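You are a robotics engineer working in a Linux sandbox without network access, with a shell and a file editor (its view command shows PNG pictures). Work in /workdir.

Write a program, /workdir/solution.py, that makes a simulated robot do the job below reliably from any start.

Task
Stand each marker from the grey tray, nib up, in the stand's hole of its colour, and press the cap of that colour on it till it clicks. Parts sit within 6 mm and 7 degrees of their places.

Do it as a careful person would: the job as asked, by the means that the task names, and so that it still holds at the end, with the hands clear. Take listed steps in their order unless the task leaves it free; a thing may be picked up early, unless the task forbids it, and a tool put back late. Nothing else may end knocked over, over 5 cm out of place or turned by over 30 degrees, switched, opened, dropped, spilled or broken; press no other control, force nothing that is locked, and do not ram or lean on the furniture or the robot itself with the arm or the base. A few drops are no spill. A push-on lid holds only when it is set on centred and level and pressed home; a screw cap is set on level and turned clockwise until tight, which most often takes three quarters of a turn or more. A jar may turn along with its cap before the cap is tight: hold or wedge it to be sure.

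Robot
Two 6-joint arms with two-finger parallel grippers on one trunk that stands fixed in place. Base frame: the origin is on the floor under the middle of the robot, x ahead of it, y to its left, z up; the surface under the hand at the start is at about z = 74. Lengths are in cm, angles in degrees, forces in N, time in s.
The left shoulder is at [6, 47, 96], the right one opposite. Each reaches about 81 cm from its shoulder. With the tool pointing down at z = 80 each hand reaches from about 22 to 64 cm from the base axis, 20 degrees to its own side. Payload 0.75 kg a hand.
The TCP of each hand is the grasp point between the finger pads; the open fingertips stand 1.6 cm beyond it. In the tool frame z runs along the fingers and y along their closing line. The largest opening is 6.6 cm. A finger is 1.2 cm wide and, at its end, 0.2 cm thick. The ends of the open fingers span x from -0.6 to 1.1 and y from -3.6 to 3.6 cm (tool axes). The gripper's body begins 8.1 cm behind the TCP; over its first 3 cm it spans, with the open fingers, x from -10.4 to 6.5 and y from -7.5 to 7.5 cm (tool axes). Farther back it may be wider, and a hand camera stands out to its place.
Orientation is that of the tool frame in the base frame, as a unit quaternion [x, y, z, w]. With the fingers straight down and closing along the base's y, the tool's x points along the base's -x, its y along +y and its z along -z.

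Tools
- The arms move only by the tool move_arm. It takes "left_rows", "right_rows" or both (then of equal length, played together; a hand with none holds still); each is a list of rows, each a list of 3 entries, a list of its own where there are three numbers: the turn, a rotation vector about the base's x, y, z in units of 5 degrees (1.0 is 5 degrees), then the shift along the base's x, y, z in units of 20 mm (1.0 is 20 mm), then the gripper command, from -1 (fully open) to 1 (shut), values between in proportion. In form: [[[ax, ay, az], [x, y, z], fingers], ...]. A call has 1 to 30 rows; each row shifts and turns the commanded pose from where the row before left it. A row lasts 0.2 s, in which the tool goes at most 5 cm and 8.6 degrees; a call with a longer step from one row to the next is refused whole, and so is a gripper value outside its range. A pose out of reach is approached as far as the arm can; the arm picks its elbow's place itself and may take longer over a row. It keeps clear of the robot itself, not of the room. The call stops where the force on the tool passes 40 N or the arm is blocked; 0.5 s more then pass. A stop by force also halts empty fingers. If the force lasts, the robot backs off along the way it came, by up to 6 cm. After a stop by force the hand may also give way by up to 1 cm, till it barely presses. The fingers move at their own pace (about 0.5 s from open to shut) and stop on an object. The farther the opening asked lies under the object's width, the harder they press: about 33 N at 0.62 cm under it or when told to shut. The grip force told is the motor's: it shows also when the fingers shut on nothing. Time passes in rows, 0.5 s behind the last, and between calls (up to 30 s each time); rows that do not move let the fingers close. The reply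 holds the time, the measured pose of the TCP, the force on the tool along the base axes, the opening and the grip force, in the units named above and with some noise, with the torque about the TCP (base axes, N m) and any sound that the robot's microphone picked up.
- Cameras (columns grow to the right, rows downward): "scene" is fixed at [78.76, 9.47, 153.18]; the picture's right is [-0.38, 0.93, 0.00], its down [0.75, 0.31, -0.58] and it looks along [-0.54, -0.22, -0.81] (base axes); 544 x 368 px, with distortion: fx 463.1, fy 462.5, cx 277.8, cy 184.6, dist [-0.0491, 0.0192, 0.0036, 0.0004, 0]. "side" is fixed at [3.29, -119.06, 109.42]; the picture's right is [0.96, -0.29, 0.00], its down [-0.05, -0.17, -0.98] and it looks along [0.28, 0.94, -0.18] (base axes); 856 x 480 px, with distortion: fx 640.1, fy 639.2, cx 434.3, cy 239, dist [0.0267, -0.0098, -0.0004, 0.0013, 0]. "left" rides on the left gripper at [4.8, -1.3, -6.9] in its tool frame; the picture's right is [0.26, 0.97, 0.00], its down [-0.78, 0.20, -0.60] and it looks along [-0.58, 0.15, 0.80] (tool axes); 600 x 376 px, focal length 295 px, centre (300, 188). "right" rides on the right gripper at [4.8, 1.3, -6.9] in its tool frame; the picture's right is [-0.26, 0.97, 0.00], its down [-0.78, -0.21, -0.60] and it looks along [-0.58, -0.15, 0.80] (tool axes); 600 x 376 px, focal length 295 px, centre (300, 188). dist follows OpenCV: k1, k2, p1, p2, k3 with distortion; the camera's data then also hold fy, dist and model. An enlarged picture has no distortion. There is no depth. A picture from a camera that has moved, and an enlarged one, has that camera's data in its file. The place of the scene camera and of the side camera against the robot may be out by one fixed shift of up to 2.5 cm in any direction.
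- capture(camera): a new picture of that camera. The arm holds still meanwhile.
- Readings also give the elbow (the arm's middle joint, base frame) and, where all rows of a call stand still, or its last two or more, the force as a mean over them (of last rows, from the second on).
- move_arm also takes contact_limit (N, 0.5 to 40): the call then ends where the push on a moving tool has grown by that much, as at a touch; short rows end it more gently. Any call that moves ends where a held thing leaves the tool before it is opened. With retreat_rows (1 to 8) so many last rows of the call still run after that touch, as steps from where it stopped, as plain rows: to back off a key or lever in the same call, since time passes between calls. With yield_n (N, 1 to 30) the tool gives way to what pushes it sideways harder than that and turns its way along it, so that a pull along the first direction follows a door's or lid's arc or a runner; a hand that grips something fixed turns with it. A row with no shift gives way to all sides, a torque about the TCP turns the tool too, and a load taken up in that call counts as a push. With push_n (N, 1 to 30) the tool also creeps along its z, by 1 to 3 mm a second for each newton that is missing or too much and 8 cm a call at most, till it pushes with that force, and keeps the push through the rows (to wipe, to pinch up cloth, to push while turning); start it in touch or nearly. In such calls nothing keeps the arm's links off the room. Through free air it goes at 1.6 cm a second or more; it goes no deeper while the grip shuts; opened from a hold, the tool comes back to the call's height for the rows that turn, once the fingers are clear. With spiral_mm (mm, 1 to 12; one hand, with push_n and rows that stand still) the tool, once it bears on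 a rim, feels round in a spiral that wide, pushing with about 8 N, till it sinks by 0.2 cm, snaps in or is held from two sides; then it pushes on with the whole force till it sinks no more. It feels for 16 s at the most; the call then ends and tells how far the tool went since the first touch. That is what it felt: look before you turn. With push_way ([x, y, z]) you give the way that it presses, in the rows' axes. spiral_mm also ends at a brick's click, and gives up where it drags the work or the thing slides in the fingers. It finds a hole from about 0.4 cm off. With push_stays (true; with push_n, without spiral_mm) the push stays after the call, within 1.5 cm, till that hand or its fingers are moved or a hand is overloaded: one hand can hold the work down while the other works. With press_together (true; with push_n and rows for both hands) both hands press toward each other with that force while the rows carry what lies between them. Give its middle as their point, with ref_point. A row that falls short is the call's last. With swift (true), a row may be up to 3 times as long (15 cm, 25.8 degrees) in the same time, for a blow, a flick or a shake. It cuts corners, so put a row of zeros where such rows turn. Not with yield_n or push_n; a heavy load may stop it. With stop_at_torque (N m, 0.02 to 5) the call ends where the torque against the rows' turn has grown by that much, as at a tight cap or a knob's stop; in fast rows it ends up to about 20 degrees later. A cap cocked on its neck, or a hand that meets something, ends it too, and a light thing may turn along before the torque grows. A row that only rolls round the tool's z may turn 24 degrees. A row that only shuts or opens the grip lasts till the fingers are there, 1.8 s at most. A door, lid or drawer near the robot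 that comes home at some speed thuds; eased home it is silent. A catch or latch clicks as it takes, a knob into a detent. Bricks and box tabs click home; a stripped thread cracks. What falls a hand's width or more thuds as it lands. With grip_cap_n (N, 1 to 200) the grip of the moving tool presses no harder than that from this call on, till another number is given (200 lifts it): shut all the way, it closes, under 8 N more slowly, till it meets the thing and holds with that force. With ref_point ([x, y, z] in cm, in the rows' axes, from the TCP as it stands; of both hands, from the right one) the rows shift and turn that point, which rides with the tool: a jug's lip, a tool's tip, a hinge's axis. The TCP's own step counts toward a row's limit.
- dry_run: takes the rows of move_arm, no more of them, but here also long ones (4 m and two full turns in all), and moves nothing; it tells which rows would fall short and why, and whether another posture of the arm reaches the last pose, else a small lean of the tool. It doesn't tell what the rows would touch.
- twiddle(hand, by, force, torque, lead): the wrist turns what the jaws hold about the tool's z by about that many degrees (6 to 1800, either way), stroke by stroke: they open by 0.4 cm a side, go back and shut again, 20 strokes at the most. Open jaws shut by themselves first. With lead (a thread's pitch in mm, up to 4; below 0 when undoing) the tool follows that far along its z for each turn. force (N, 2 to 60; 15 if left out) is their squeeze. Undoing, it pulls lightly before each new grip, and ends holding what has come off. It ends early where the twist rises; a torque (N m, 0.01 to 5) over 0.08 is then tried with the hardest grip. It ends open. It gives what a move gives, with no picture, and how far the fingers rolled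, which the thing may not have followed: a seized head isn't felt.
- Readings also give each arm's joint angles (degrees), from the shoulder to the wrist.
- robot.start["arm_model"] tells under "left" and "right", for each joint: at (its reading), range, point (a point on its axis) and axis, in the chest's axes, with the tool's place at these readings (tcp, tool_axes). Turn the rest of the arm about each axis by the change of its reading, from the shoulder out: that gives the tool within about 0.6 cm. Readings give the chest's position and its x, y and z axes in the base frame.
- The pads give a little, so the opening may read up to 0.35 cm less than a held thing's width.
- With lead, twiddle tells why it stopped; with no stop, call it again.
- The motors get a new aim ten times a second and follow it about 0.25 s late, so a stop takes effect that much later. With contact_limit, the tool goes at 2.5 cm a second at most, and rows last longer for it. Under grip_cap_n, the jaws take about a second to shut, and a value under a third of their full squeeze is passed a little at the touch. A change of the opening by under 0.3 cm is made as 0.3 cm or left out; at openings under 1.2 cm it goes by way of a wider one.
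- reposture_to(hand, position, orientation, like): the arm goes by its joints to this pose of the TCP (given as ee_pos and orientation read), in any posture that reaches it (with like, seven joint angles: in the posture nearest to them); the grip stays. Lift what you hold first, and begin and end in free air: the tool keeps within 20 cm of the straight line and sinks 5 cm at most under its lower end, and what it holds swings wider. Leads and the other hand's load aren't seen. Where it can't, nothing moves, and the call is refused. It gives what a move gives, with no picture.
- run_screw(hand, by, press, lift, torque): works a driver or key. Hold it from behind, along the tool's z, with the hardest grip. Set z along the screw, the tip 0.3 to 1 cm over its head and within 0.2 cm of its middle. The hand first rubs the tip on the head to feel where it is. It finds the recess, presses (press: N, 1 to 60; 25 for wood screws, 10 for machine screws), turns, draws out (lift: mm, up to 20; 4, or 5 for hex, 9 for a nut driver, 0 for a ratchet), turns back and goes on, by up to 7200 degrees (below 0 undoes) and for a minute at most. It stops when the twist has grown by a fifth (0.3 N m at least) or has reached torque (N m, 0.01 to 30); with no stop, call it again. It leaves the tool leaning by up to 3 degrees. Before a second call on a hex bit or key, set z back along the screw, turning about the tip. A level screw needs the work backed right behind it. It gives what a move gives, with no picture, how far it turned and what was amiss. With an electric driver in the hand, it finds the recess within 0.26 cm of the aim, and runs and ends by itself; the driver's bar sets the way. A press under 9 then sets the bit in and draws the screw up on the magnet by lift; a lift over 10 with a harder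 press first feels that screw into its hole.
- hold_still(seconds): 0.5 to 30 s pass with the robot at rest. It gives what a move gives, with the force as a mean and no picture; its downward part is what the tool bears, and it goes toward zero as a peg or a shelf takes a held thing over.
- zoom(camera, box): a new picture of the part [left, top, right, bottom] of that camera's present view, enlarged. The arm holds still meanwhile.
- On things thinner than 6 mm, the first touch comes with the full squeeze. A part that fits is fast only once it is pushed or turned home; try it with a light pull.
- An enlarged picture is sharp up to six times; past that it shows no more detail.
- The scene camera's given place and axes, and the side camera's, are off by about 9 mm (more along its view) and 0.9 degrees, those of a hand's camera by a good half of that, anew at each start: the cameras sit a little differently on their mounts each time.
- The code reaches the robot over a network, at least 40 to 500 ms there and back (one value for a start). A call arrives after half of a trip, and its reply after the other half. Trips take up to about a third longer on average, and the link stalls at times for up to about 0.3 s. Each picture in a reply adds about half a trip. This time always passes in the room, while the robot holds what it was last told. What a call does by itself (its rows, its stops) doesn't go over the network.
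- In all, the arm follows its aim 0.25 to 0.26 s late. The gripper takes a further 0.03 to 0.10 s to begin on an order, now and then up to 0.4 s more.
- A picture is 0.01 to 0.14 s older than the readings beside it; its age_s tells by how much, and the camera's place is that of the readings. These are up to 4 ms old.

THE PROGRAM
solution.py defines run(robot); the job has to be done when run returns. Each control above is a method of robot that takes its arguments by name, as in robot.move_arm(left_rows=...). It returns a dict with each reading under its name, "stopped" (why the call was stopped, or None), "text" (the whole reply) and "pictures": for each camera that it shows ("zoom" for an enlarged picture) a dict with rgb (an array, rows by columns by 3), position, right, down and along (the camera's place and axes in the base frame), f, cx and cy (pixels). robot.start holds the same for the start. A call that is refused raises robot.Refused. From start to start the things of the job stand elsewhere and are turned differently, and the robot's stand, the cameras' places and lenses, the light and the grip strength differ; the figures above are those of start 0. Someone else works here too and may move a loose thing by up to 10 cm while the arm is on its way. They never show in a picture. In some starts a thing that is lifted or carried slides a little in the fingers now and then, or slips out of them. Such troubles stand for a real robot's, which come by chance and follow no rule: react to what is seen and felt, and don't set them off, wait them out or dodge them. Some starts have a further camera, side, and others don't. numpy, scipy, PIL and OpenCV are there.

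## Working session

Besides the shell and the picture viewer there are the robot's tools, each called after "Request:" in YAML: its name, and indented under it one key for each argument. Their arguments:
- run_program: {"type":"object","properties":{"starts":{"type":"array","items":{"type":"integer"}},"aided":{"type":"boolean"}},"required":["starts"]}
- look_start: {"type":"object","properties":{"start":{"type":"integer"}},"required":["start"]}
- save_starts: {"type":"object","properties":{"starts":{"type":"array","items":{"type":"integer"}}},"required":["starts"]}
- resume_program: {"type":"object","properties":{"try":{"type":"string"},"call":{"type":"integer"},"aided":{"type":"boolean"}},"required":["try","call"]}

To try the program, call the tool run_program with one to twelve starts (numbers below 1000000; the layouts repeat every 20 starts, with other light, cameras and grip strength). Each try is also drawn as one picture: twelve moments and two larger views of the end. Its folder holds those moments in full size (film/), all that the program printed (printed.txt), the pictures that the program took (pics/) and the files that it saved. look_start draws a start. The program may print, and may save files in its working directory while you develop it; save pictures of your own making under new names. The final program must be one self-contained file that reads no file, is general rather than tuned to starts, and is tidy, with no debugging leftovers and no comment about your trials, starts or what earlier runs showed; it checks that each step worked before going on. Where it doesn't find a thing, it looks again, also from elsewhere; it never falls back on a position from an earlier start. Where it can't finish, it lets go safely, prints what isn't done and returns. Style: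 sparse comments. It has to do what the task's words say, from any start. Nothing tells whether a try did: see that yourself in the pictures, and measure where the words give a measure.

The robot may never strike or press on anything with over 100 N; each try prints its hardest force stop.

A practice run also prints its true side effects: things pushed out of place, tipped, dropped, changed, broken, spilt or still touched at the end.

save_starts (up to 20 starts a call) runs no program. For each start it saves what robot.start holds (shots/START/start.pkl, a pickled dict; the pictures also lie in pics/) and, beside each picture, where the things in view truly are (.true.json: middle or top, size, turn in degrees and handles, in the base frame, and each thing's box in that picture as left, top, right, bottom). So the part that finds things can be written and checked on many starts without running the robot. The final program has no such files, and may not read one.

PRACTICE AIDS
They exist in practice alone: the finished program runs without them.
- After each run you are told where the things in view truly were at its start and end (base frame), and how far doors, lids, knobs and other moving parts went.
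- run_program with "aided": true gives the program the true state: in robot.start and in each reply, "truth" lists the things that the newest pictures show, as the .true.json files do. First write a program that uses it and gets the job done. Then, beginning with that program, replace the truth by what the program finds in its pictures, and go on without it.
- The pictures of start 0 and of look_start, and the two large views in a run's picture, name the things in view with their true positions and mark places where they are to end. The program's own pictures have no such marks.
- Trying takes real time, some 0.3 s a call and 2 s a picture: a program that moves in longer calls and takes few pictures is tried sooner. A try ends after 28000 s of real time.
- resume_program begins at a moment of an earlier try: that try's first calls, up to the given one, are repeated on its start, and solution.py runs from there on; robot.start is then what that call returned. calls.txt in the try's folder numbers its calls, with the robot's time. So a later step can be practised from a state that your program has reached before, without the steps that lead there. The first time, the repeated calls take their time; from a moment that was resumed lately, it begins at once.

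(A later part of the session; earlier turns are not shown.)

```bash
cd /workdir; cat src/d_plan.py src/e_find.py
```

```text
# ---------------------------------------------------------------- planning

HOLE_DEPTH, TRAY_FLOOR = 3.85, .4
TRAY = np.array([[-15.6, -30.65], [5.55, -30.65], [5.55, 30.65], [-15.6, 30.65]])
PEGS = grid([-8.6, -13.2], HOLES[:4, 1], [0]).reshape(-1, 3)
CRADLES = grid([-5.65, -12.85], [-27.5, -23, -18.5, -14, 14, 18.5, 23, 27.5], [.2]).reshape(-1, 3)
# Boxes: the stand's two tiers and the tray; then, square to the robot, the table and the things at its back.
BLOCKS = np.array([[[-4.6, -9.7, -1], [4.7, 9.7, HOLES[0, 2]]], [[0, -9.7, -1], [4.7, 9.7, HOLES[4, 2]]],
                   [[-16, -31, -9], [6, 31, -.4]]])
TABLE = np.array([[[-19.7, -99, -9], [99, 99, -.8]], [[12.5, -99, -9], [99, 99, 11]], [[19, -99, -9], [99, 99, 24]]])
PLATFORM = np.array([[[-40, -99, 0], [17, 99, 83.5]]])
SPOTS = grid([-13.2, -10.9, -8.6, -2.5, 0, 2.5], np.arange(-11, 12) * 2.4, [0]).reshape(-1, 3)
PAD_X, TIP = .4, FINGER[0, 0]
EASY = 3

# A part's middle and axis in the tool frame, the opening with which the fingers pass round it,
# and the hand's turns about the part's axis at which the fingers clear what the part rests on.
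Hold = namedtuple('Hold', 'centre axis opening spins')
Move = namedtuple('Move', 'cost arm hold p R gap')


def shell(low, high, step=1.7):
    X = grid(*[np.linspace(a, b, int((b - a) / step) + 2) for a, b in zip(low, high)]).reshape(-1, 3)
    return X[(np.isclose(X, low) | np.isclose(X, high)).any(1)]


def finger_points():
    heights = np.r_[np.arange(TIP, -2, -.35), np.arange(-2.4, -7.5, -.7)]
    sections = np.array([np.interp(-heights, -FINGER[:, 0], column) for column in FINGER.T]).T
    return np.array([(x, side * y, z) for z, x0, x1, y0, y1 in sections for side in (1, -1)
                     for x in np.linspace(x0, x1, 4 if z > -1 else 6) for y in (y0 + 1e-3, y1)])


FINGER_POINTS = finger_points()
PALM_POINTS = np.vstack([shell([-3.3, -7.6, -10.3], [3.3, 7.6, -7.7]), shell([4.3, -2.6, -9.6], [6.6, 2.6, -7.2]),
                         shell([-11.6, -3.2, -15], [-4, 3.2, -9.7], 2.2)])


def hand_spheres(arm, q, opening, part=None, hold=None):
    """Centres and radii of spheres that stand for the hand, the forearm and what is held."""
    p, R, _, pivots = arm.frames(q)
    fingers = FINGER_POINTS + np.sign(FINGER_POINTS) * [0, opening / 2, 0]
    groups = [(p + fingers @ R.T, 0), (p + PALM_POINTS @ R.T, .6), (np.linspace(p - 13 * R[:, 2], pivots[3], 4), 4.2),
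              (np.linspace(pivots[3], pivots[2], 10), 3.8)]
    if part:
        along = np.linspace(-1, 1, 12)[:, None] * (part.length / 2 - part.radius / 2)
        groups.append((p + (hold.centre + along * hold.axis) @ R.T, part.radius))
    return np.vstack([X for X, _ in groups]), np.concatenate([np.full(len(X), r) for X, r in groups])


def arm_rods(arm):
    p, R, _, pivots = arm.frames(arm.q)
    w = arm.width / 2
    hand = [([PAD_X, s * (w + .3), .6], [0, s * (w + 1.2), -3], 1.2) for s in (1, -1)]
    hand += [([0, -w - .5, -5], [0, w + .5, -5], 3.2), ([0, -5.5, -9], [0, 5.5, -9], 3.8),
             ([5.2, 0, -8.5], [0, 0, -10], 2.4), ([-8.5, 0, -12.5], [0, 0, -13], 4.5), ([0, 0, -13], [0, 0, -HAND], 4.2)]
    if arm.held:
        part, hold = arm.held
        hand.append(rod_of(part, hold.centre, hold.axis))
    return [(p + R @ a, p + R @ b, r) for a, b, r in hand] + [(pivots[3], pivots[2], 4), (pivots[2], pivots[0], 5)]


def rod_of(part, centre, axis):
    half = axis * (part.length / 2 - .55 * part.radius)
    return centre - half, centre + half, part.radius


def box_gaps(X, boxes):
    d = np.maximum(boxes[:, 0] - X[:, None], X[:, None] - boxes[:, 1])
    return (np.sqrt((np.maximum(d, 0) ** 2).sum(2)) + np.minimum(d.max(2), 0)).min(1)


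class Room:
    """Distances to the furniture and to a list of rods (end, end, radius). Up to x = free_to the table is known to be clear."""

    def __init__(self, stand, rods, free_to=0):
        rim = np.c_[TRAY, [.2] * 4]
        fixed = [(a, b, .48) for a, b in zip(rim, np.roll(rim, 1, 0))] + [(p, p + .75 * UP, .44) for p in PEGS]
        fixed += [(p + [-.15, y, 0], p + [.15, y, .2], .25) for p in CRADLES for y in (-1, 1)]
        rods = [(on_stand(stand, a), on_stand(stand, b), r) for a, b, r in fixed] + rods
        self.stand, self.boxes = stand, np.vstack([TABLE + stand[:3], PLATFORM])
        self.boxes[1:3, 0, 0] += max(0, free_to - self.boxes[1, 0, 0])
        self.starts, ends, self.radii = (np.array(x) for x in zip(*rods))
        self.spans = ends - self.starts

    def rod_gaps(self, X):
        along = X @ self.spans.T - (self.starts * self.spans).sum(1)
        lengths = (self.spans ** 2).sum(1)
        t = np.clip(along / lengths, 0, 1)
        square = (X ** 2).sum(1)[:, None] - 2 * X @ self.starts.T + (self.starts ** 2).sum(1) + t * (t * lengths - 2 * along)
        return (np.sqrt(np.abs(square)) - self.radii).min(1)

    def gaps(self, X):
        return np.minimum(self.rod_gaps(X), np.minimum(box_gaps(self.local(X), BLOCKS), box_gaps(X, self.boxes)))

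    def local(self, X):
        return (X - self.stand[:3]) @ rot_z(self.stand[3])

    def floor(self, X):
        x = self.local(X)[:2]
        return self.stand[2] - (0 if (x > TRAY[0]).all() and (x < TRAY[2]).all() else TRAY_FLOOR)

    def resting(self, part, spot, axis):
        """The middle of a part that rests at that spot."""
        return np.r_[spot[:2], self.floor(spot) + (part.radius if is_lying(axis) else part.length / 2)]

    def clearance(self, arm, q, opening, *held):
        X, radii = hand_spheres(arm, q, opening, *held)
        return (self.gaps(X) - radii).min()


def is_lying(axis):
    return abs(axis[2]) < .7


def tool_pose(hold, centre, axis, spin):
    """The tool's pose that puts a held part there. spin turns the hand about the part's axis."""
    def frame(a, towards):
        n = unit(towards - (towards @ a) * a)
        return np.array([a, n, np.cross(a, n)]).T
    R = turn(axis * spin) @ frame(axis, -UP if is_lying(axis) else level(0)) @ frame(hold.axis, UP).T
    return centre - R @ hold.centre, R


def side_holds(part, axis):
    """Holds across the part, as (cost, hold). tilt is the tool's pitch once the part stands upright."""
    places = [6.5 - part.length / 2] if part.kind == 'marker' else [0, -.45, .45, -.9, .9]
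    lying = is_lying(axis)
    for tilt, flip, place, lean, slack in itertools.product(
            rad([-10, 0, 10, 20, 30, 42] if lying else [30, 45, 60]), (1, -1), places,
            rad([0, 10] if lying else [0]), (.55, .3)):
        opening = 2 * (part.radius + slack)
        depth = (part.radius - .12 - .55 * abs(np.sin(tilt)) - (opening / 2 + .2) * lean) / np.cos(tilt) if lying else .9
        a = np.array([-flip * np.cos(tilt), 0, -np.sin(tilt)])
        cost = (abs(tilt - rad(20 if lying else 45)) * 2 + (flip < 0) * .7 + .8 * (place - places[0]) ** 2 + 5 * lean
                + (.55 - slack) * 3 + 8 * max(0, .42 - depth))
        spins = ([lean, -lean] if lean else [0]) if lying else rad(np.arange(0, 360, 15))
        if depth > .2:
            yield cost, Hold(np.array([PAD_X, 0, TIP - depth]) - place * a, a, opening, spins)


def end_holds(part):
    """Holds from end to end, to draw a cap out of a tight spot."""
    for tilt, flip, shift, slack in itertools.product(rad([0, 14, 28, 40]), (1, -1), (0, -.25, .25, -.45, .45), (.55, .3)):
        depth = (part.radius - .12 - .55 * np.sin(tilt)) / np.cos(tilt)
        centre, spins = np.array([PAD_X + shift, 0, TIP - depth]), [tilt, -tilt] if tilt else [0]
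        yield 1 + tilt + 7 * shift ** 2 + (.55 - slack) * 3, Hold(centre, np.array([0., flip, 0]), part.length + 2 * slack, spins)


def is_endwise(hold):
    return abs(hold.axis[1]) > .5


def best_move(room, arm, hold, centre, axis, lift=4, least=.12):
    """The cheapest way to have the open hand round a part there, or None."""
    best = None
    for spin in hold.spins:
        p, R = tool_pose(hold, centre, axis, spin)
        q = arm.solve(p, R)
        above = q is not None and arm.solve(p + lift * UP, R)
        if q is None or above is None:
            continue
        margin = min((q - LOWEST).min(), (HIGHEST - q).min(), (above - LOWEST).min())
        cost = 5 * max(0, .25 - margin)
        if best and cost >= best.cost:
            continue
        gap = room.clearance(arm, q, hold.opening)
        cost += 4 * max(0, .7 - gap) ** 2 + 6 * max(0, .25 - gap)
        if gap > least and (not best or cost < best.cost) and room.clearance(arm, (3 * q + above) / 4, hold.opening) > least:
            best = Move(cost, arm, hold, p, R, gap)
    return best


def plan_pick(room, arms, centre, axis, holds, onward=lambda arm, hold: 0, least=.12):
    """The cheapest pick, counting the onward cost of each hold, or None."""
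    best = Move(np.inf, *[None] * 5)
    for (cost, hold), arm in itertools.product(sorted(holds, key=lambda h: h[0]), arms):
        if cost >= best.cost:
            break
        move = best_move(room, arm, hold, centre, axis, least=least)
        if move and cost + move.cost < best.cost:
            best = min(best, move._replace(cost=cost + move.cost + onward(arm, hold)), key=cost_of)
    return best if best.arm else None


def cost_of(move):
    return move.cost if move else np.inf


def plan_place(room, arm, part, hold, centre):
    """How to bring a held part upright to that place, or None. A marker may be let go before it is right down."""
    if is_endwise(hold):
        return None
    hold = hold._replace(opening=2 * part.radius + .8, spins=-arm.side * rad([15, 25, 5, 35, -5, 45, -15, 55, 65, 80]))
    best = None
    for short in (0, 1, 1.8) if part.kind == 'marker' else (0,):
        if .4 * short < cost_of(best):
            move = best_move(room, arm, hold, centre + short * UP, UP, HOLE_DEPTH + 1.5 - short, .25)
            best = min(best, move and move._replace(cost=move.cost + .4 * short), key=cost_of)
    return best


def resting_places(room, part, lying):
    """Free places on the tray, as (cost, centre, axis), the roomiest first."""
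    places = []
    for spot, axis in itertools.product(on_stand(room.stand, SPOTS), circle(12) if lying else [UP]):
        centre = room.resting(part, spot, axis)
        X = np.linspace(*rod_of(part, centre, axis)[:2], 12)
        gap = min(room.rod_gaps(X).min(), box_gaps(room.local(X), BLOCKS[:1]).min() - .5) - part.radius
        if gap > .5:
            places.append((max(0, 2.5 - gap), centre, axis))
    return sorted(places, key=lambda place: place[0])


# ---------------------------------------------------------------- finding the parts

def shifts_in(a, b, span, step):
    offsets = np.arange(-span, span + step / 2, step)
    return grid(offsets, offsets).reshape(-1, 2) @ np.array([a, b])


def disc(cells):
    return cv2.getStructuringElement(cv2.MORPH_ELLIPSE, (cells, cells))


def refine_loose(part, views, room, centre, axis):
    """Fits a part that rests on the tray or the table. A cap is tried both ways round."""
    lying = is_lying(axis)
    height = room.resting(part, centre, axis)[2]

    def prior(c, a):
        return soften(np.r_[(c[2] - height) / .08, a[2:] / .02 if lying else a[:2] / .04], 8)
    fit = part.fit(views, centre, axis, prior)
    if part.kind == 'cap':
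        fit = max(part.fit(views, fit.centre, way * fit.axis, prior, (.2, .12)) for way in (1, -1))
    return fit


def find_near(part, views, room, spot, axes, span):
    """Looks for a loose part with its main band about that spot and its axis among those given."""
    starts = [(room.resting(part, spot, axis) - part.band_middle * axis, axis) for axis in axes]
    score, centre, axis = part.match(views, starts, shifts_in(level(0), level(np.pi / 2), span, .25), part.bands[:2])
    return refine_loose(part, views, room, centre, axis) if score > .25 else None


def find_anywhere(part, views, room, barred):
    """Looks for a loose part on the table round the stand, except at the barred spots."""
    plane = room.stand[:3] + grid(np.arange(-23, 17, .25), np.arange(-50, 50, .25), [.6])[:, :, 0]
    paint = seen = 0
    for view in views:
        uv = view.project(plane)
        clear = view.clear(uv)
        paint, seen = paint + clear * view.sample(uv, view.paint(part.colour)), seen + clear
    paint = cv2.morphologyEx(np.float32(paint / np.maximum(seen, 1)), cv2.MORPH_CLOSE, disc(2))
    blobs = cv2.morphologyEx(paint, cv2.MORPH_OPEN, disc(3)) - cv2.morphologyEx(paint, cv2.MORPH_OPEN, disc(13))
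    blobs[box_gaps(room.local(plane.reshape(-1, 3)), BLOCKS[:1]).reshape(paint.shape) < 0] = 0
    blurred = cv2.GaussianBlur(blobs, None, 2)
    response = blurred.copy()
    for spot in barred:
        response[norm((plane - spot)[..., :2], axis=-1) < 1.5] = 0
    fits = []
    for _ in range(16):
        cell = np.unravel_index(response.argmax(), response.shape)
        if response[cell] < .3:
            break
        spot = plane[cell]
        response[norm(plane - spot, axis=-1) < 2.4] = 0
        showing = [v for v in views if v.clear(v.project(spot + circle(8) * 1.5)).mean() > .7]
        showing = sorted(showing, key=lambda v: norm(v.t - spot))[:3]
        if not showing:
            continue
        if part.kind == 'cap':
            axes, span = list(circle(24)[:12]) + [UP], 1.25
        else:
            apart = np.abs(norm(plane - spot, axis=-1) - (part.band_middle + part.length / 2 - .6)) < .6
            way = unit(spot - plane[apart][blurred[apart].argmax()])
            axes, span = [rot_z(a) @ way for a in rad([-4, -2, 0, 2, 4])], .75
            showing += [v for v in views if v not in showing and v.clear(v.project(spot - 8 * way))][:2]
        fits.append(find_near(part, showing, room, spot, axes, span))
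    return max((f for f in fits if f and f.quality > .45), default=None)


def find_held(part, hold, views, p, R):
    """Where a held part is now: as expected, unless the pictures show clearly that it has slid or swung."""
    centre, axis, pad, closing = p + R @ hold.centre, R @ hold.axis, p + R @ [PAD_X, 0, 1], R[:, 1]
    starts = [(pad + M @ (centre - pad), M @ axis) for M in (turn(closing * a) for a in rad(np.arange(-24, 25, 3)))]
    _, start, way = part.match(views, starts, shifts_in(axis, np.cross(axis, closing), 1.2, .2), part.bands[:2])

    def firm(c, a):
        return np.r_[(c - p) @ closing / .08, a @ closing / .02, (c - centre) / .15, (a - axis) / .015]

    def loose(c, a):
        return np.r_[firm(c, a)[:2], soften((c - centre) / .3, 1), soften((a - axis) / .05, 1)]
    return likelier(part.fit(views, centre, axis, firm), max(part.fit(views, c, a, loose) for c, a in ((start, way), (centre, axis))))


def find_standing(part, views, mouth, centre):
    """Fits a part that is expected upright about there, over the mouth of its hole."""
    bands = part.bands[::2]
    shifts = grid(*[np.arange(-.8, 1, .2)] * 2, np.arange(-.4, 2.5, .2)).reshape(-1, 3)
    _, start, _ = part.match(views, [(centre, UP)], shifts, bands)

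    def loose(c, a):
        foot = c + a * (mouth[2] - 1.5 - c[2]) / a[2]
        return np.r_[(foot - mouth)[:2] / .12, a[:2] / .06, soften((c - centre)[2:] / .12, 2)]

    def firm(c, a):
        return np.r_[loose(c, a)[:2], a[:2] / .012, (c - centre)[2:] / .12]
    return likelier(part.fit(views, centre, UP, firm, bands=bands), part.fit(views, start, UP, loose, bands=bands))


def likelier(expected, other):
    return other if other.quality > expected.quality + .12 else expected
```

```bash
cd /workdir; cat src/f_work.py src/g_job.py
```

```text
# ---------------------------------------------------------------- the workplace

ORDER = ['red', 'blue', 'green', 'black', 'purple', 'pink', 'orange', 'yellow']
# Views for the calibration: azimuth from the shoulder's bearing, pitch, roll, distance.
CALIBRATION_VIEWS = [(0, 75, 0, 25), (45, 60, -30, 22), (-15, 50, -90, 25), (15, 40, 90, 28), (60, 30, 120, 25),
                     (15, 30, -150, 28), (-45, 60, 0, 22), (45, 40, -120, 25), (20, 60, 0, 20)]


class Workplace:
    """The arms, the stand and the parts: where they are and how to move among them."""

    def __init__(self, robot):
        self.arms = left, right = [Arm(robot, 'left'), Arm(robot, 'right')]
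        left.other, right.other = right, left
        self.parts = {(kind, colour): Part(kind, colour) for colour in ORDER for kind in ('marker', 'cap')}
        self.stand = np.array([50, 0, FLOOR, 0])
        self.surveys = 0
        self.barred = {part: [] for part in self.parts.values()}

    def room(self, *without, arm=None, done=()):
        """The obstacles: without some parts, with those in done at their goals and, for an arm, with the other arm."""
        without += tuple(a.held[0] for a in self.arms if a.held)
        rods = [rod_of(p, self.goal(p), UP) if p in done else rod_of(p, p.centre, p.axis)
                for p in self.parts.values() if p not in without and (p in done or p.centre is not None)]
        free_to = max([p.centre[0] + 3 for p in self.loose()], default=0)
        return Room(self.stand, rods + (arm_rods(arm.other) if arm else []), free_to)

    def loose(self):
        return [p for p in self.parts.values() if not p.placed and p.centre is not None]

    def marker_of(self, part):
        return self.parts['marker', part.colour]

    def mouth(self, colour):
        return on_stand(self.stand, HOLES[COLOURS.index(colour)])

    def goal(self, part):
        """Where the part's middle belongs."""
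        marker = self.marker_of(part)
        height = marker.length / 2 - HOLE_DEPTH
        if part.kind == 'cap':
            height += marker.bands[0][-1][0] + part.length / 2
        return self.mouth(part.colour) + height * UP

    # -------- moving

    def go(self, arm, path):
        stopped = arm.follow(path)['stopped']
        if stopped:
            raise Trouble(stopped)

    def route(self, arm, q):
        room, start = self.room(arm=arm), arm.q

        def gap(x):
            return room.clearance(arm, x, arm.width, *(arm.held or ()))
        ends = [(arm.pose(x)[0], gap(x)) for x in (start, q)]

        def is_free(x, margin):
            p = arm.pose(x)[0]
            return gap(x) > min(margin, *(g - .15 + .1 * margin * max(0, norm(p - end) - 2) for end, g in ends))

        def lifts(x):
            p, R = arm.pose(x)
            raised = [x] + [y for h in (1, 2, 3) for y in (arm.solve(p + 5 * h * UP, R), x - rad([0, 8 * h, 0, 0, 0, 0]))]
            return [y for y in raised if y is not None and y[1] > LOWEST[1]]
        for margin in (2, .8):
            outs, ins = ([y for y in lifts(x) if all(is_free(z, margin) for z in arm.sweep(x, y, 1.5))] for x in (start, q))
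            ways = [[a, b] for a in outs for b in ins] + [[a, self.home(arm), b] for a in outs[-2:] for b in ins[-2:]]
            ways = [[(a, b) for a, b in zip([start] + way, way + [q]) if norm(a - b) > 0] for way in ways]
            for legs in sorted(ways, key=lambda legs: sum(norm(a - b) + .1 for a, b in legs)):
                if all(is_free(x, margin) for a, b in legs for x in arm.sweep(a, b, 1.5)):
                    return [x for a, b in legs for x in arm.sweep(a, b)]
        return None

    def travel(self, arm, q):
        path = self.route(arm, q)
        if path is None:
            raise Trouble('no free way for the %s arm' % arm.name)
        self.go(arm, path)

    def home(self, arm):
        return arm.solve(np.array([28, 42. * arm.side, 100]), tool_axes(0, rad(80)))

    def park(self, arm):
        if norm(arm.q - self.home(arm)) > .1:
            self.travel(arm, self.home(arm))

    def look_from(self, arm, target, poses, *without):
        """Brings the camera to the first of these (tool axes, distance) that is free and shows the target."""
        room, scene = self.room(arm=arm), self.room(*without)
        for R, distance in poses:
            q = arm.view_pose(target, R, distance)
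            if q is None or room.clearance(arm, q, arm.width) < 2.5:
                continue
            eye = arm.camera_pose(*arm.pose(q))[1]
            sight = np.linspace(target + 3 * unit(eye - target), eye, 30)
            path = self.route(arm, q) if scene.gaps(sight).min() > .7 else None
            if path:
                self.go(arm, path)
                return True
        return False

    # -------- getting to know the table

    def locate_stand(self):
        for arm in self.arms:
            self.park(arm)
        for y, arm in itertools.product((0, 14, -14), self.arms):
            target = np.array([50, y * arm.side, FLOOR + 8])
            self.park(arm.other)
            self.look_from(arm, target, [(tool_axes(heading(target - arm.shoulder), rad(65)), 30)])
            score, stand = seek_stand(arm.look(), self.stand, 28, rad(np.arange(-30, 31, 3)))
            if score > 3.5:
                self.stand = stand
                return
        raise Trouble('the stand was not found')

    def calibrate(self):
        sightings = []
        for arm in self.arms:
            self.park(arm.other)
            count = 0
            for attempt, (azimuth, pitch, roll, distance) in enumerate(CALIBRATION_VIEWS * 2):
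                again = attempt // len(CALIBRATION_VIEWS)
                if again and count >= 8:
                    break
                target = self.stand[:3] + 6 * UP
                R = tool_axes(heading(target - arm.shoulder) - arm.side * rad(azimuth), rad(pitch + 10 * again), -arm.side * rad(roll))
                if not self.look_from(arm, target, [(R, distance), (R, distance + 4)]):
                    continue
                view = arm.look()
                _, guess = seek_stand(view, self.stand, 5, self.stand[3] + rad(np.arange(-8, 9, 2)))
                sighting = guess is not None and sight_stand(view, guess)
                if sighting:
                    count += 1
                    sightings.append((view, *sighting))
                    self.stand, _ = calibrate(self.arms, self.stand, sightings)
            if count < 5:
                raise Trouble('the %s arm could not be calibrated' % arm.name)

    def survey(self):
        """Looks the table over, each time from a little elsewhere, and finds all loose parts."""
        swing = [0, 25, -25][self.surveys % 3]
        self.surveys += 1
        views = []
        for arm in sorted(self.arms, key=lambda a: -norm(a.q - self.home(a))):
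            self.park(arm.other)
            for x, y in [(-14, 6), (-2, 14), (-2, 31), (-14, 29)]:
                target = on_stand(self.stand, np.array([x, arm.side * y, 1]))
                poses = [(tool_axes(self.stand[3] - arm.side * rad(azimuth + swing), rad(pitch)), 29)
                         for pitch in (100, 88, 76, 64) for azimuth in (0, 25, 50)]
                if self.look_from(arm, target, poses, *self.parts.values()):
                    views.append(arm.look())
        room = self.room()
        for part in self.parts.values():
            if not part.placed:
                fit = find_anywhere(part, views, room, self.barred[part])
                part.centre, part.axis = (fit.centre, fit.axis) if fit else (None, None)


# ---------------------------------------------------------------- the job

class Job(Workplace):

    # -------- choosing a pick

    def direct_pick(self, part, centre, axis, done=(), dearest=np.inf):
        """The best pick after which the part can go straight to its goal, or None."""
        at_goal = self.room(part, self.marker_of(part), done=done)
        return plan_pick(self.room(part, done=done), self.arms, centre, axis,
                         [h for h in side_holds(part, axis) if h[0] < dearest],
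                         lambda arm, hold: cost_of(plan_place(at_goal, arm, part, hold, self.goal(part))))

    def any_pick(self, part, *without, done=(), least=.12):
        holds = list(side_holds(part, part.axis))
        if part.kind == 'cap' and is_lying(part.axis):
            holds += end_holds(part)
        return plan_pick(self.room(part, *without, done=done), self.arms, part.centre, part.axis, holds, least=least)

    def best_pick(self, part):
        direct = self.direct_pick(part, part.centre, part.axis)
        if cost_of(direct) < EASY:
            return direct
        spare = self.any_pick(part)
        return direct if cost_of(direct) < cost_of(spare) + 2 else spare or self.any_pick(part, least=-.3)

    # -------- picking

    def hover(self, part, move):
        """Goes to where the hand's camera shows the part between the open fingers."""
        arm, p, R = move.arm, move.p, move.R
        self.park(arm.other)
        room, inward = self.room(arm=arm), level(heading(arm.shoulder - p))
        for offset in (-7 * R[:, 2], 7 * UP, 7 * UP + 2 * inward, 4.5 * UP, 11 * UP + 3 * inward):
            for opening in (OPEN, 4.6, move.hold.opening):
                q = arm.solve(p + offset, R)
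                if q is not None and room.clearance(arm, q, opening) > .6:
                    if arm.width > opening + .2:
                        arm.grip(opening)
                    self.travel(arm, q)
                    if arm.width < opening - .2:
                        arm.grip(opening)
                    return
        raise Trouble('no room above the ' + part.name)

    def look_closely(self, arm, part):
        view = arm.look(part.centre, part.length + 3)
        axes = [rot_z(a) @ part.axis for a in rad([0, -8, 8] if part.kind == 'cap' else [0])]
        fit = find_near(part, [view], self.room(), part.at(part.band_middle), axes, .75)
        if not fit or fit.quality < .5:
            part.centre = None
            raise Trouble('the %s is not where it was' % part.name)
        part.centre, part.axis = fit.centre, fit.axis

    def pick(self, part, planner):
        """Plans a pick, checks the part from close by, plans anew if need be, and takes it."""
        for _ in range(4):
            plan = planner(part)
            if not plan:
                raise Trouble('no way to take the ' + part.name)
            self.hover(part, plan)
            self.look_closely(plan.arm, part)
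            move = best_move(self.room(part), plan.arm, plan.hold, part.centre, part.axis, least=min(.3, plan.gap - .1))
            if move and norm(turn_of(move.R @ plan.R.T)) < rad(25):
                self.take(part, move)
                p, R = plan.arm.pose()
                self.go(plan.arm, plan.arm.line(p + 4 * UP, R, .8))
                return plan.arm
        raise Trouble('no steady view of the ' + part.name)

    def take(self, part, move):
        arm, hold, p, R = move.arm, move.hold, move.p, move.R
        tip = np.array([PAD_X, 0, TIP])
        near = p + 1.5 * unit(UP - R[:, 2])
        arm.grip(hold.opening)
        self.go(arm, arm.line(near, R, .9))
        arm.settle(near, R, tip, .13)
        self.go(arm, arm.line(p, R, .4))
        arm.settle(p, R, tip, .12, 3)
        p0, R0 = arm.pose()
        if (p0 + R0 @ tip - p - R @ tip)[2] < .3:
            arm.grip(0)
        width = part.length if is_endwise(hold) else 2 * part.radius
        if arm.opening or not width - .55 < arm.width < width + .25:
            arm.grip(hold.opening)
            self.go(arm, arm.line(p + 4 * UP, R))
            raise Trouble('the fingers missed the ' + part.name)
        p, R = arm.pose()
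        axis = hold.axis if is_endwise(hold) else unit(part.axis @ R * [1, 0, 1])
        arm.held = part, hold._replace(centre=(part.centre - p) @ R * [1, 0, 1], axis=axis)

    def put_down(self, arm):
        """Lays what the hand holds on the tray, where it will be easy to take when its turn comes."""
        part, hold = arm.held
        self.park(arm.other)
        room, parts = self.room(), list(self.parts.values())
        best = np.inf, None, part.centre, part.axis
        for cost, centre, axis in resting_places(room, part, is_lying(part.axis)) + [(20, part.centre, part.axis)]:
            if cost + .7 > best[0]:
                break
            move = best_move(room, arm, hold, centre, axis, least=.3 if cost < 20 else -1)
            if move and cost + move.cost < best[0]:
                onward = self.direct_pick(part, centre, axis, parts[:parts.index(part)], 1.2)
                cost += move.cost + min(cost_of(onward), 6 + .3 * abs(centre[1]))
                best = min(best, (cost, move, centre, axis), key=lambda b: b[0])
        _, move, centre, axis = best
        if not move:
            raise Trouble('no place for the ' + part.name)
        lowest = (move.p + FINGER_POINTS @ move.R.T)[:, 2].min()
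        p = move.p + max(0, room.floor(centre) + .1 - lowest) * UP
        self.travel(arm, arm.solve(move.p + 4 * UP, move.R))
        self.go(arm, arm.line(p + .7 * UP, move.R, .8))
        arm.settle(p + .7 * UP, move.R, hold.centre, .15)
        self.go(arm, arm.line(p, move.R, .3))
        arm.held, part.centre, part.axis = None, centre, axis
        arm.grip(hold.opening)
        self.go(arm, arm.line(move.p + 4 * UP, move.R, .8))

    def shift(self, part):
        arm = self.pick(part, self.any_pick)
        self.put_down(arm)

    def make_way(self, part):
        """Moves a loose neighbour aside if it makes this part hard to take."""
        cost = min(cost_of(self.any_pick(part)), 9)
        for other in self.loose() if cost > EASY else []:
            if (other is not part and norm(other.centre - part.centre) < 3 + (other.length + part.length) / 2
                    and cost_of(self.any_pick(part, other)) < cost - 1.5 and cost_of(self.any_pick(other)) < cost):
                self.shift(other)
                return

    def clear_round(self, marker):
        """Moves the loose parts away that would be hard to take once this marker stands."""
        for other in self.loose():
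            if other is not marker:
                later = cost_of(self.any_pick(other, done=[marker, self.parts['cap', marker.colour]]))
                if later > EASY and later > cost_of(self.any_pick(other)) + .5:
                    self.make_way(other)
                    self.shift(other)

    def fetch(self, part):
        """Takes the part, if need be by way of another place, and gives the move that brings it to its goal."""
        self.make_way(part)
        for _ in range(4):
            arm = self.pick(part, self.best_pick)
            move = plan_place(self.room(self.marker_of(part)), arm, part, arm.held[1], self.goal(part))
            if move:
                return move
            self.put_down(arm)
        raise Trouble('no hold by which to place the ' + part.name)

    # -------- placing

    def watch(self, arm, target, *without):
        """Brings the other arm's camera to where it sees the target from the side of the holding fingers."""
        azimuth = heading(arm.pose()[1][:, 2])
        poses = [(tool_axes(azimuth + arm.side * rad(angle), rad(pitch)), distance)
                 for distance in (27, 33) for pitch in (45, 35, 58) for angle in (70, 55, 85, 100, 42)]
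        if not self.look_from(arm.other, target, poses, *without):
            raise Trouble('no view of the stand')

    def measure_hold(self, arm, views):
        part, hold = arm.held
        p, R = arm.pose()
        fit = find_held(part, hold, views, p, R)
        if fit.quality < .3:
            raise Trouble('the %s does not show in the hand' % part.name)
        arm.held = part, hold._replace(centre=(fit.centre - p) @ R, axis=fit.axis @ R)

    def measure_standing(self, part, views):
        """Notes where the part stands. Gives how far that is above its goal, or infinity if it isn't seen."""
        fit = find_standing(part, views, self.mouth(part.colour), self.goal(part))
        if fit.quality < .35:
            return np.inf
        part.centre, part.axis = fit.centre, fit.axis
        return (fit.centre - self.goal(part))[2]

    def bring(self, arm, end, axis=UP, step=.6, within=None):
        """Brings the held part's foot there, turning the hand as little as can be. Gives how high it stayed."""
        part, hold = arm.held
        foot = hold.centre - hold.axis * part.length / 2
        R = arm.pose()[1]
        for _ in range(2):
            R = turn(np.cross(R @ hold.axis, axis)) @ R
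        self.go(arm, arm.line(end - R @ foot, R, step))
        if within:
            arm.settle(end - R @ foot, R, foot, within)
        p, R = arm.pose()
        return (p + R @ foot - end)[2]

    def let_go(self, arm):
        part, arm.held = arm.held[0], None
        part.centre, part.axis = self.goal(part), UP
        arm.grip(2 * part.radius + 1)
        p, R = arm.pose()
        self.go(arm, arm.line(p - 4 * level(heading(R[:, 2])) + 3 * UP, R, .8))

    def insert(self, arm, marker, depth):
        mouth = self.mouth(marker.colour)
        for _ in range(3):
            self.measure_hold(arm, [arm.other.look(mouth + 7 * UP, 19), arm.look()])
            before = arm.pose()[0]
            self.bring(arm, mouth + .5 * UP, within=.1)
            if norm((arm.pose()[0] - before)[:2]) < .5:
                break
        if self.bring(arm, mouth - 1.2 * UP, step=.35) < .6 and self.bring(arm, mouth - (depth - .2) * UP) < .8:
            return True
        self.bring(arm, mouth + 1.5 * UP)
        return False

    def stand_marker(self, marker):
        self.clear_round(marker)
        move = self.fetch(marker)
        arm, mouth = move.arm, self.mouth(marker.colour)
        depth = mouth[2] - (move.p + move.R @ move.hold.centre)[2] + marker.length / 2
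        self.travel(arm, arm.solve(move.p + (depth + 1.5) * UP, move.R))
        self.watch(arm, mouth + 6 * UP)
        if not any(self.insert(arm, marker, depth) for _ in range(3)):
            raise Trouble('the %s does not go in' % marker.name)
        self.let_go(arm)
        marker.placed = self.measure_standing(marker, [arm.other.look(mouth + 5 * UP, 14), arm.look()]) < .5
        if not marker.placed:
            raise Trouble('the %s does not stand in its hole' % marker.name)

    def set_on(self, arm, marker):
        for _ in range(3):
            nib = marker.at(marker.length / 2)
            views = [arm.other.look(nib, 10), arm.look(nib, 9)]
            self.measure_hold(arm, views)
            self.measure_standing(marker, views)
            before = arm.pose()[0]
            self.bring(arm, marker.at(marker.length / 2 + .4), marker.axis, within=.09)
            if norm((arm.pose()[0] - before)[:2]) < .4:
                break
        seat = marker.bands[0][-1][0]
        arm.clicked = False
        if all(self.bring(arm, marker.at(seat + h), marker.axis, .3) < .7 or arm.clicked for h in (1, 0)):
            cap, hold = arm.held
            arm.press(hold.centre - hold.axis * cap.length / 2, 27)
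        if not arm.clicked:
            self.bring(arm, marker.at(marker.length / 2 + 1), marker.axis)
        return arm.clicked

    def cap_marker(self, cap):
        marker = self.marker_of(cap)
        move = self.fetch(cap)
        arm = move.arm
        self.travel(arm, arm.solve(move.p + 4 * UP, move.R))
        self.watch(arm, marker.at(marker.length / 2), marker)
        if not any(self.set_on(arm, marker) for _ in range(3)):
            raise Trouble('the %s does not click' % cap.name)
        self.let_go(arm)
        cap.placed = self.measure_standing(cap, [a.look(self.goal(cap), 9) for a in self.arms]) < .5
        if not cap.placed:
            raise Trouble('the %s does not sit on its marker' % cap.name)

    # -------- all in all

    def recover(self):
        """Frees the hands and looks the table over again."""
        for arm in self.arms:
            if arm.held:
                arm.grip(0)
                if arm.width > .5:
                    self.put_down(arm)
                else:
                    arm.held[0].centre = arm.held = None
        self.survey()

    def work(self):
        self.locate_stand()
        self.calibrate()
        self.survey()
        for part in self.parts.values():
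            for _ in range(5):
                if part.placed or not (part.kind == 'marker' or self.marker_of(part).placed):
                    break
                try:
                    if part.centre is None:
                        raise Trouble('the %s was not found' % part.name)
                    (self.stand_marker if part.kind == 'marker' else self.cap_marker)(part)
                except Trouble as trouble:
                    print(trouble)
                    self.recover()
        for arm in self.arms:
            self.park(arm)


def run(robot):
    job = Job(robot)
    try:
        job.work()
    except (Trouble, robot.Refused) as trouble:
        print(trouble)
    missing = [part.name for part in job.parts.values() if not part.placed]
    print('Not done: ' + ', '.join(missing) if missing else 'All markers stand in their holes with their caps on.')
```

```bash
cd /workdir; cat dev/hook.py dev/ld.py dev/sv2.py dev/sim.py dev/tb.sh dev/ed.py mk.sh; ls dev runs
```

```text
# ================= development hooks
import pickle, time, traceback, builtins
np.set_printoptions(precision=2, suppress=True, linewidth=190)
OUT = open('log.txt', 'w'); STATE = dict(n=0, t=0, truth={}, k=0); KEEP = True
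def note(*a):
    builtins.print(f"[{STATE['n']} {STATE['t']:.0f}s]", *a, file=OUT, flush=True)
def print(*a):
    note('PRINT', *a); builtins.print(f"[{STATE['n']}]", str(a[0])[:110])
class Proxy:
    def __init__(s, r): s.r = r; s.start = r.start; s.Refused = r.Refused; s.take(r.start)
    def take(s, rep):
        for t in rep.get('truth') or []:
            STATE['truth'][t['name']] = t
    def __getattr__(s, name):
        def call(**k):
            rep = getattr(s.r, name)(**k); STATE['n'] += 1; STATE['t'] = rep.get('time', STATE['t']); s.take(rep)
            extra = {x: rep[x] for x in rep if name != 'zoom' and x not in ('pictures', 'text', 'truth', 'stopped', 'time') and not x.startswith(('left', 'right', 'chest', 'taken', 'stop'))}
            if name == 'move_arm':
                h = 'left' if 'left_rows' in k else 'right'; F = np.array(rep[h + '_contact_force'])
                if rep.get('stopped') or extra or norm(F) > 9: note(name, h, rep.get('stopped') or '', extra or '', 'F', F, 'w', rep[h + '_gripper_width'])
            elif extra: note(name, extra)
            return rep
        return call
def true_pose(part):
    for n, t in STATE['truth'].items():
        w = n.split()
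        if w[0] == part.colour and w[-1] == part.kind: return t
def overlay(tag, part, fit, views, bands=None):
    ims = []
    for v in views[:3]:
        im = np.clip(v.rgb[..., ::-1] * 200, 0, 255).astype(np.uint8).copy()
        e = cv2.morphologyEx(v.free, cv2.MORPH_GRADIENT, np.ones((2, 2), np.uint8)); im[e > 0] = (0, 160, 255)
        if fit:
            s, o, n = part.outline(fit.centre, fit.axis, v, bands or part.bands, .15)
            for u in np.clip(v.project(fit.centre + s * fit.axis + o), -999, 999): cv2.circle(im, (int(u[0] * 8), int(u[1] * 8)), 7, (255, 255, 0), -1, cv2.LINE_AA, 3)
        ims.append(cv2.resize(im, (600, 376)))
    cv2.imwrite(f"o{STATE['n']:04d}_{tag}_{part.colour}_{part.kind}.jpg", np.hstack(ims))
def report(tag, part, fit, more=''):
    t = true_pose(part)
    if not fit: return note(tag, part.name, 'NONE', t and t['centre'])
    s = f"q {fit.quality:.2f} c {fit.centre} yaw {deg(heading(fit.axis)):.0f} tilt {deg(np.arccos(np.clip(fit.axis[2], -1, 1))):.1f}"
    if t: s += f" | err {fit.centre - t['centre']} tyaw {t['yaw']} ttilt {t.get('tilt')}"
    note(tag, part.name, s, more)
def packed(views):
    return [{k: (np.clip(x * 150, 0, 255).astype(np.uint8) if k == 'rgb' else x) for k, x in v.__dict__.items() if k not in ('arm', 'paints')} for v in views]
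def keep(tag, part, views, *args):
    if KEEP: pickle.dump((tag, part.kind, part.colour, packed(views), args, true_pose(part)), open(f"v{STATE['n']:04d}_{tag}_{part.colour}_{part.kind}.pkl", 'wb'))
_any, _near, _held, _standing, _cal = find_anywhere, find_near, find_held, find_standing, calibrate
def find_anywhere(part, views, room, *a):
    if STATE.get('sv') != STATE['n']:
        STATE['sv'] = STATE['n']
        if KEEP: pickle.dump((packed(views), room.stand, dict(STATE['truth'])), open(f"s{STATE['n']:04d}.pkl", 'wb'))
    STATE['quiet'] = True; f = _any(part, views, room, *a); STATE['quiet'] = False; report('survey', part, f); return f
def find_near(part, views, room, *a):
    f = _near(part, views, room, *a)
    if not STATE.get('quiet'): report('near', part, f); overlay('near', part, f, views); keep('near', part, views, room.stand, *a)
    return f
def find_held(part, hold, views, p, R):
    f = _held(part, hold, views, p, R); report('held', part, f, f"slid {(f.centre - p) @ R - hold.centre} {deg(np.cross(hold.axis, f.axis @ R))}"); overlay('held', part, f, views)
    keep('held', part, views, tuple(hold), p, R)
    return f
def find_standing(part, views, mouth, centre):
    f = _standing(part, views, mouth, centre); report('standing', part, f, f"off {f.centre - centre}"); overlay('stand', part, f, views, part.bands[::2])
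    keep('standing', part, views, mouth, centre)
    return f
def calibrate(arms, stand, sightings):
    r = _cal(arms, stand, sightings); STATE['cal'] = (len(sightings), r[0], round(float(r[1]), 2)); return r
_settle = Arm.settle
def settle(s, p, R, point=np.zeros(3), *a, **k):
    n = STATE['n']; r = _settle(s, p, R, point, *a, **k); p0, R0 = s.pose()
    if not r or STATE['n'] - n > 3: note('settle', STATE['n'] - n, p0 + R0 @ point - p - R @ point, round(deg(norm(turn_of(R @ R0.T))), 2))
    return r
Arm.settle = settle
def traced(name, show=lambda *a: '', after=None):
    f = getattr(Job, name)
    def g(s, *a, **k):
        if show: note('>', name, show(s, *a))
        try: r = f(s, *a, **k)
        except Trouble as e: note('!', name, e); raise
        if after: note('<', name, after(r, s, *a))
        return r
    setattr(Job, name, g)
def about(m):
    h = m.hold
    return f"{m.arm.name} cost {m.cost:.1f} gap {m.gap:.2f} open {h.opening:.2f} c {h.centre} " + ('end' if abs(h.axis[1]) > .5 else f"tilt {deg(np.arcsin(-h.axis[2])):.0f}{' flip' if h.axis[0] > 0 else ''}") + f" q {deg(m.arm.solve(m.p, m.R)).round()}"
traced('take', lambda s, part, m: part.name + ' ' + about(m), lambda r, s, part, m: m.arm.width)
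traced('let_go', lambda s, arm, *a: f"{arm.width} {arm.pose()[0]} {deg(arm.q).round()}")
traced('survey', lambda s, *a: STATE.get('cal') if not s.surveys else '')
traced('shift', lambda s, part: part.name)
traced('put_down', lambda s, arm: arm.held[0].name, lambda r, s, arm: '')
traced('bring', None, lambda r, s, arm, end, *a: f"{end} high {r:.2f}")
_run = run
def run(robot):
    t0 = time.process_time()
    try: _run(Proxy(robot))
    except Exception:
        traceback.print_exc(file=OUT); builtins.print(traceback.format_exc()[-400:])
    note('cpu', time.process_time() - t0); OUT.close()
import sys,pickle,glob,time; sys.path.insert(0,'.')
exec(''.join(open(f).read() for f in sorted(glob.glob('src/[a-z]_*.py'))))
from mt import montage
np.set_printoptions(precision=2,suppress=True,linewidth=190)
def mk(d):
    v=View.__new__(View); v.__dict__.update(d); v.rgb=d['rgb'].astype(np.float32)/150; v.paints={}; return v
def bgr(v,g=200): return np.clip(v.rgb[...,::-1]*g,0,255).astype(np.uint8).copy()
def draw(v,part,f,bands=None):
    im=bgr(v); e=cv2.morphologyEx(v.free,cv2.MORPH_GRADIENT,np.ones((2,2),np.uint8)); im[e>0]=(0,160,255)
    if f:
        s,o,n=part.outline(f.centre,f.axis,v,bands or part.bands,.15)
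        for u in np.clip(v.project(f.centre+s*f.axis+o),-999,999): cv2.circle(im,(int(u[0]*8),int(u[1]*8)),6,(255,255,0),-1,cv2.LINE_AA,3)
    return im
exec(open('dev/ld.py').read())
for fn in sys.argv[1:]:
  D,stand,T=pickle.load(open(fn,'rb')); V=[mk(d) for d in D]; room=Room(stand,[]); t0=time.time(); out=[]
  for n,t in T.items():
    w=n.split(); p=Part(w[-1],w[0]); f=find_anywhere(p,V,room,[])
    if not f: out.append(f'{p.name} NONE'); continue
    e=norm(f.centre-t['centre']); dy=deg(wrap(heading(f.axis)-rad(t['yaw']+(90 if p.kind=='marker' else 0)))) if t['tilt']>45 else deg(np.arccos(f.axis[2]))
    if e>.35 or abs(dy)>6 or f.quality<.55 or .1<abs(f.axis[2])<.9: out.append(f'{p.name} q{f.quality:.2f} e{e:.2f} dyaw{dy:.0f} z{f.axis[2]:.2f}')
  print(fn,len(T),round(time.time()-t0,1),'; '.join(out))
import sys,time,glob,pickle; sys.path.insert(0,'.')
exec(''.join(open(f).read() for f in sorted(glob.glob('src/[a-z]_*.py'))))
from tr import truth
np.set_printoptions(precision=1,suppress=True,linewidth=190)
class R: pass
def layout(i):
    T=truth(i); b,r=[np.array(T[n]['centre']) for n in('blue whiteboard marker','red whiteboard marker')]
    yaw=heading(r-b)-np.pi/2; c=(b+r)/2+8.1*level(yaw); stand=np.r_[c[:2],74.38,yaw]; P={}
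    for n,t in T.items():
        w=n.split(); P[w[-1],w[0]]=np.array(t['centre']),level(rad(t['yaw']+(90 if w[-1]=='marker' else 0))) if t['tilt']>45 else UP.copy()
    return stand,P
def follow(s,path,opening=None,**k):
    if any(q is None for q in path): raise Exception('None in path')
    if len(path): s.reading=path[-1]
    if opening is not None: s.opening=opening; s.width=opening or s.fake
    return {'stopped':None}
Arm.follow=follow; Arm.settle=lambda *a,**k:True; Arm.look=lambda *a:None
def press(s,*a): s.clicked=True
Arm.press=press
def describe(m):
    h=m.hold
    return f"{m.arm.name[0]}{m.cost:.1f}/"+('end' if abs(h.axis[1])>.5 else f"{deg(np.arcsin(-h.axis[2])):.0f}{'f' if h.axis[0]>0 else ''}")+(f"!{m.gap:.2f}" if m.gap<.25 else '')
class Sim(Job):
    def locate_stand(s):
        for a in s.arms: s.park(a)
    def calibrate(s): pass
    def survey(s): pass
    def look_closely(s,*a): pass
    def measure_hold(s,*a): pass
    def measure_standing(s,*a): return 0
    def take(s,part,m):
        m.arm.fake=part.length if is_endwise(m.hold) else 2*part.radius
        if part.kind=='cap' or m.cost>1.2: s.out.append(part.colour[:3]+('M' if part.kind=='marker' else '')+' '+describe(m))
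        Job.take(s,part,m)
    def put_down(s,arm):
        p=arm.held[0]; Job.put_down(s,arm); l=s.room().local(p.centre); s.out.append(f"->({l[0]:.0f},{l[1]:.0f},{deg(heading(p.axis)):.0f})")
def make(i):
    r=R(); r.start=pickle.load(open(f'shots/{i}/start.pkl','rb')); j=Sim(r); j.stand,P=layout(i); j.out=[]
    for k,(c,a) in P.items(): j.parts[k].centre,j.parts[k].axis=c,a
    return j
if __name__=='__main__':
  import builtins
  for i in map(int,sys.argv[1:]):
    j=make(i); t0=time.time()
    print=lambda *a: j.out.append('['+str(a[0])+']')
    try: j.work()
    except Trouble as e: print('ABORT',e); print(e)
    builtins.print(i,j.stand[:2],f'{time.time()-t0:.0f}s',' '.join(j.out)[:700],flush=True)
#!/bin/bash
# usage: tb.sh run [lines before]
for d in runs/$1*; do echo "== $d"; grep -v "survey [a-z]* [mc]\|< bring\|   F \[\|^\[[0-9]* [0-9]*s\] ! " $d/log.txt | grep -B${2:-2} "PRINT" | grep -v "^--\|All markers\|standing [a-z]* cap\|let_go" | cut -c1-${3:-175}; done
def sub(path, old, new, count=1):
    path = '/workdir/src/' + path + '.py'
    s = open(path).read()
    assert old in s, (path, old)
    open(path, 'w').write(s.replace(old, new, count))
def between(path, a, b, new):
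    path = '/workdir/src/' + path + '.py'
    s = open(path).read()
    i = s.index(a); j = s.index(b, i + 1) if b else len(s)
    open(path, 'w').write(s[:i] + new + s[j:])
#!/bin/bash
cat src/[a-z]_*.py "$@" > solution.py && python3 -m py_compile solution.py
dev:
a3.py
a4.py
a5.py
ba.py
ba2.py
ba3.py
ba4.py
col0.py
design.py
dir.pkl
dir1.py
dir2.py
dir3.py
ed.py
f1.py
f2.py
f3.py
f4.py
fm.py
g1.py
g2.py
g3.py
g4.py
g5.py
held1.py
hook.py
kin0.py
ld.py
old_f_job.py
p2.py
p3.py
p4.py
p5.py
pl1.py
poses.pkl
s1.py
s2.py
s3.py
servo.pkl
sim.py
sv1.py
sv2.py
t1.py
tb.sh
tight.py
views.pkl
vis0.py
z1.py

runs:
002_start0
003_start0
003_start3
003_start7
004_start0
005_start0
006_start0
006_start3
007_start0
008_start0
009_start0
009_start1
010_start10
010_start2
010_start3
010_start7
010_start8
010_start9
```

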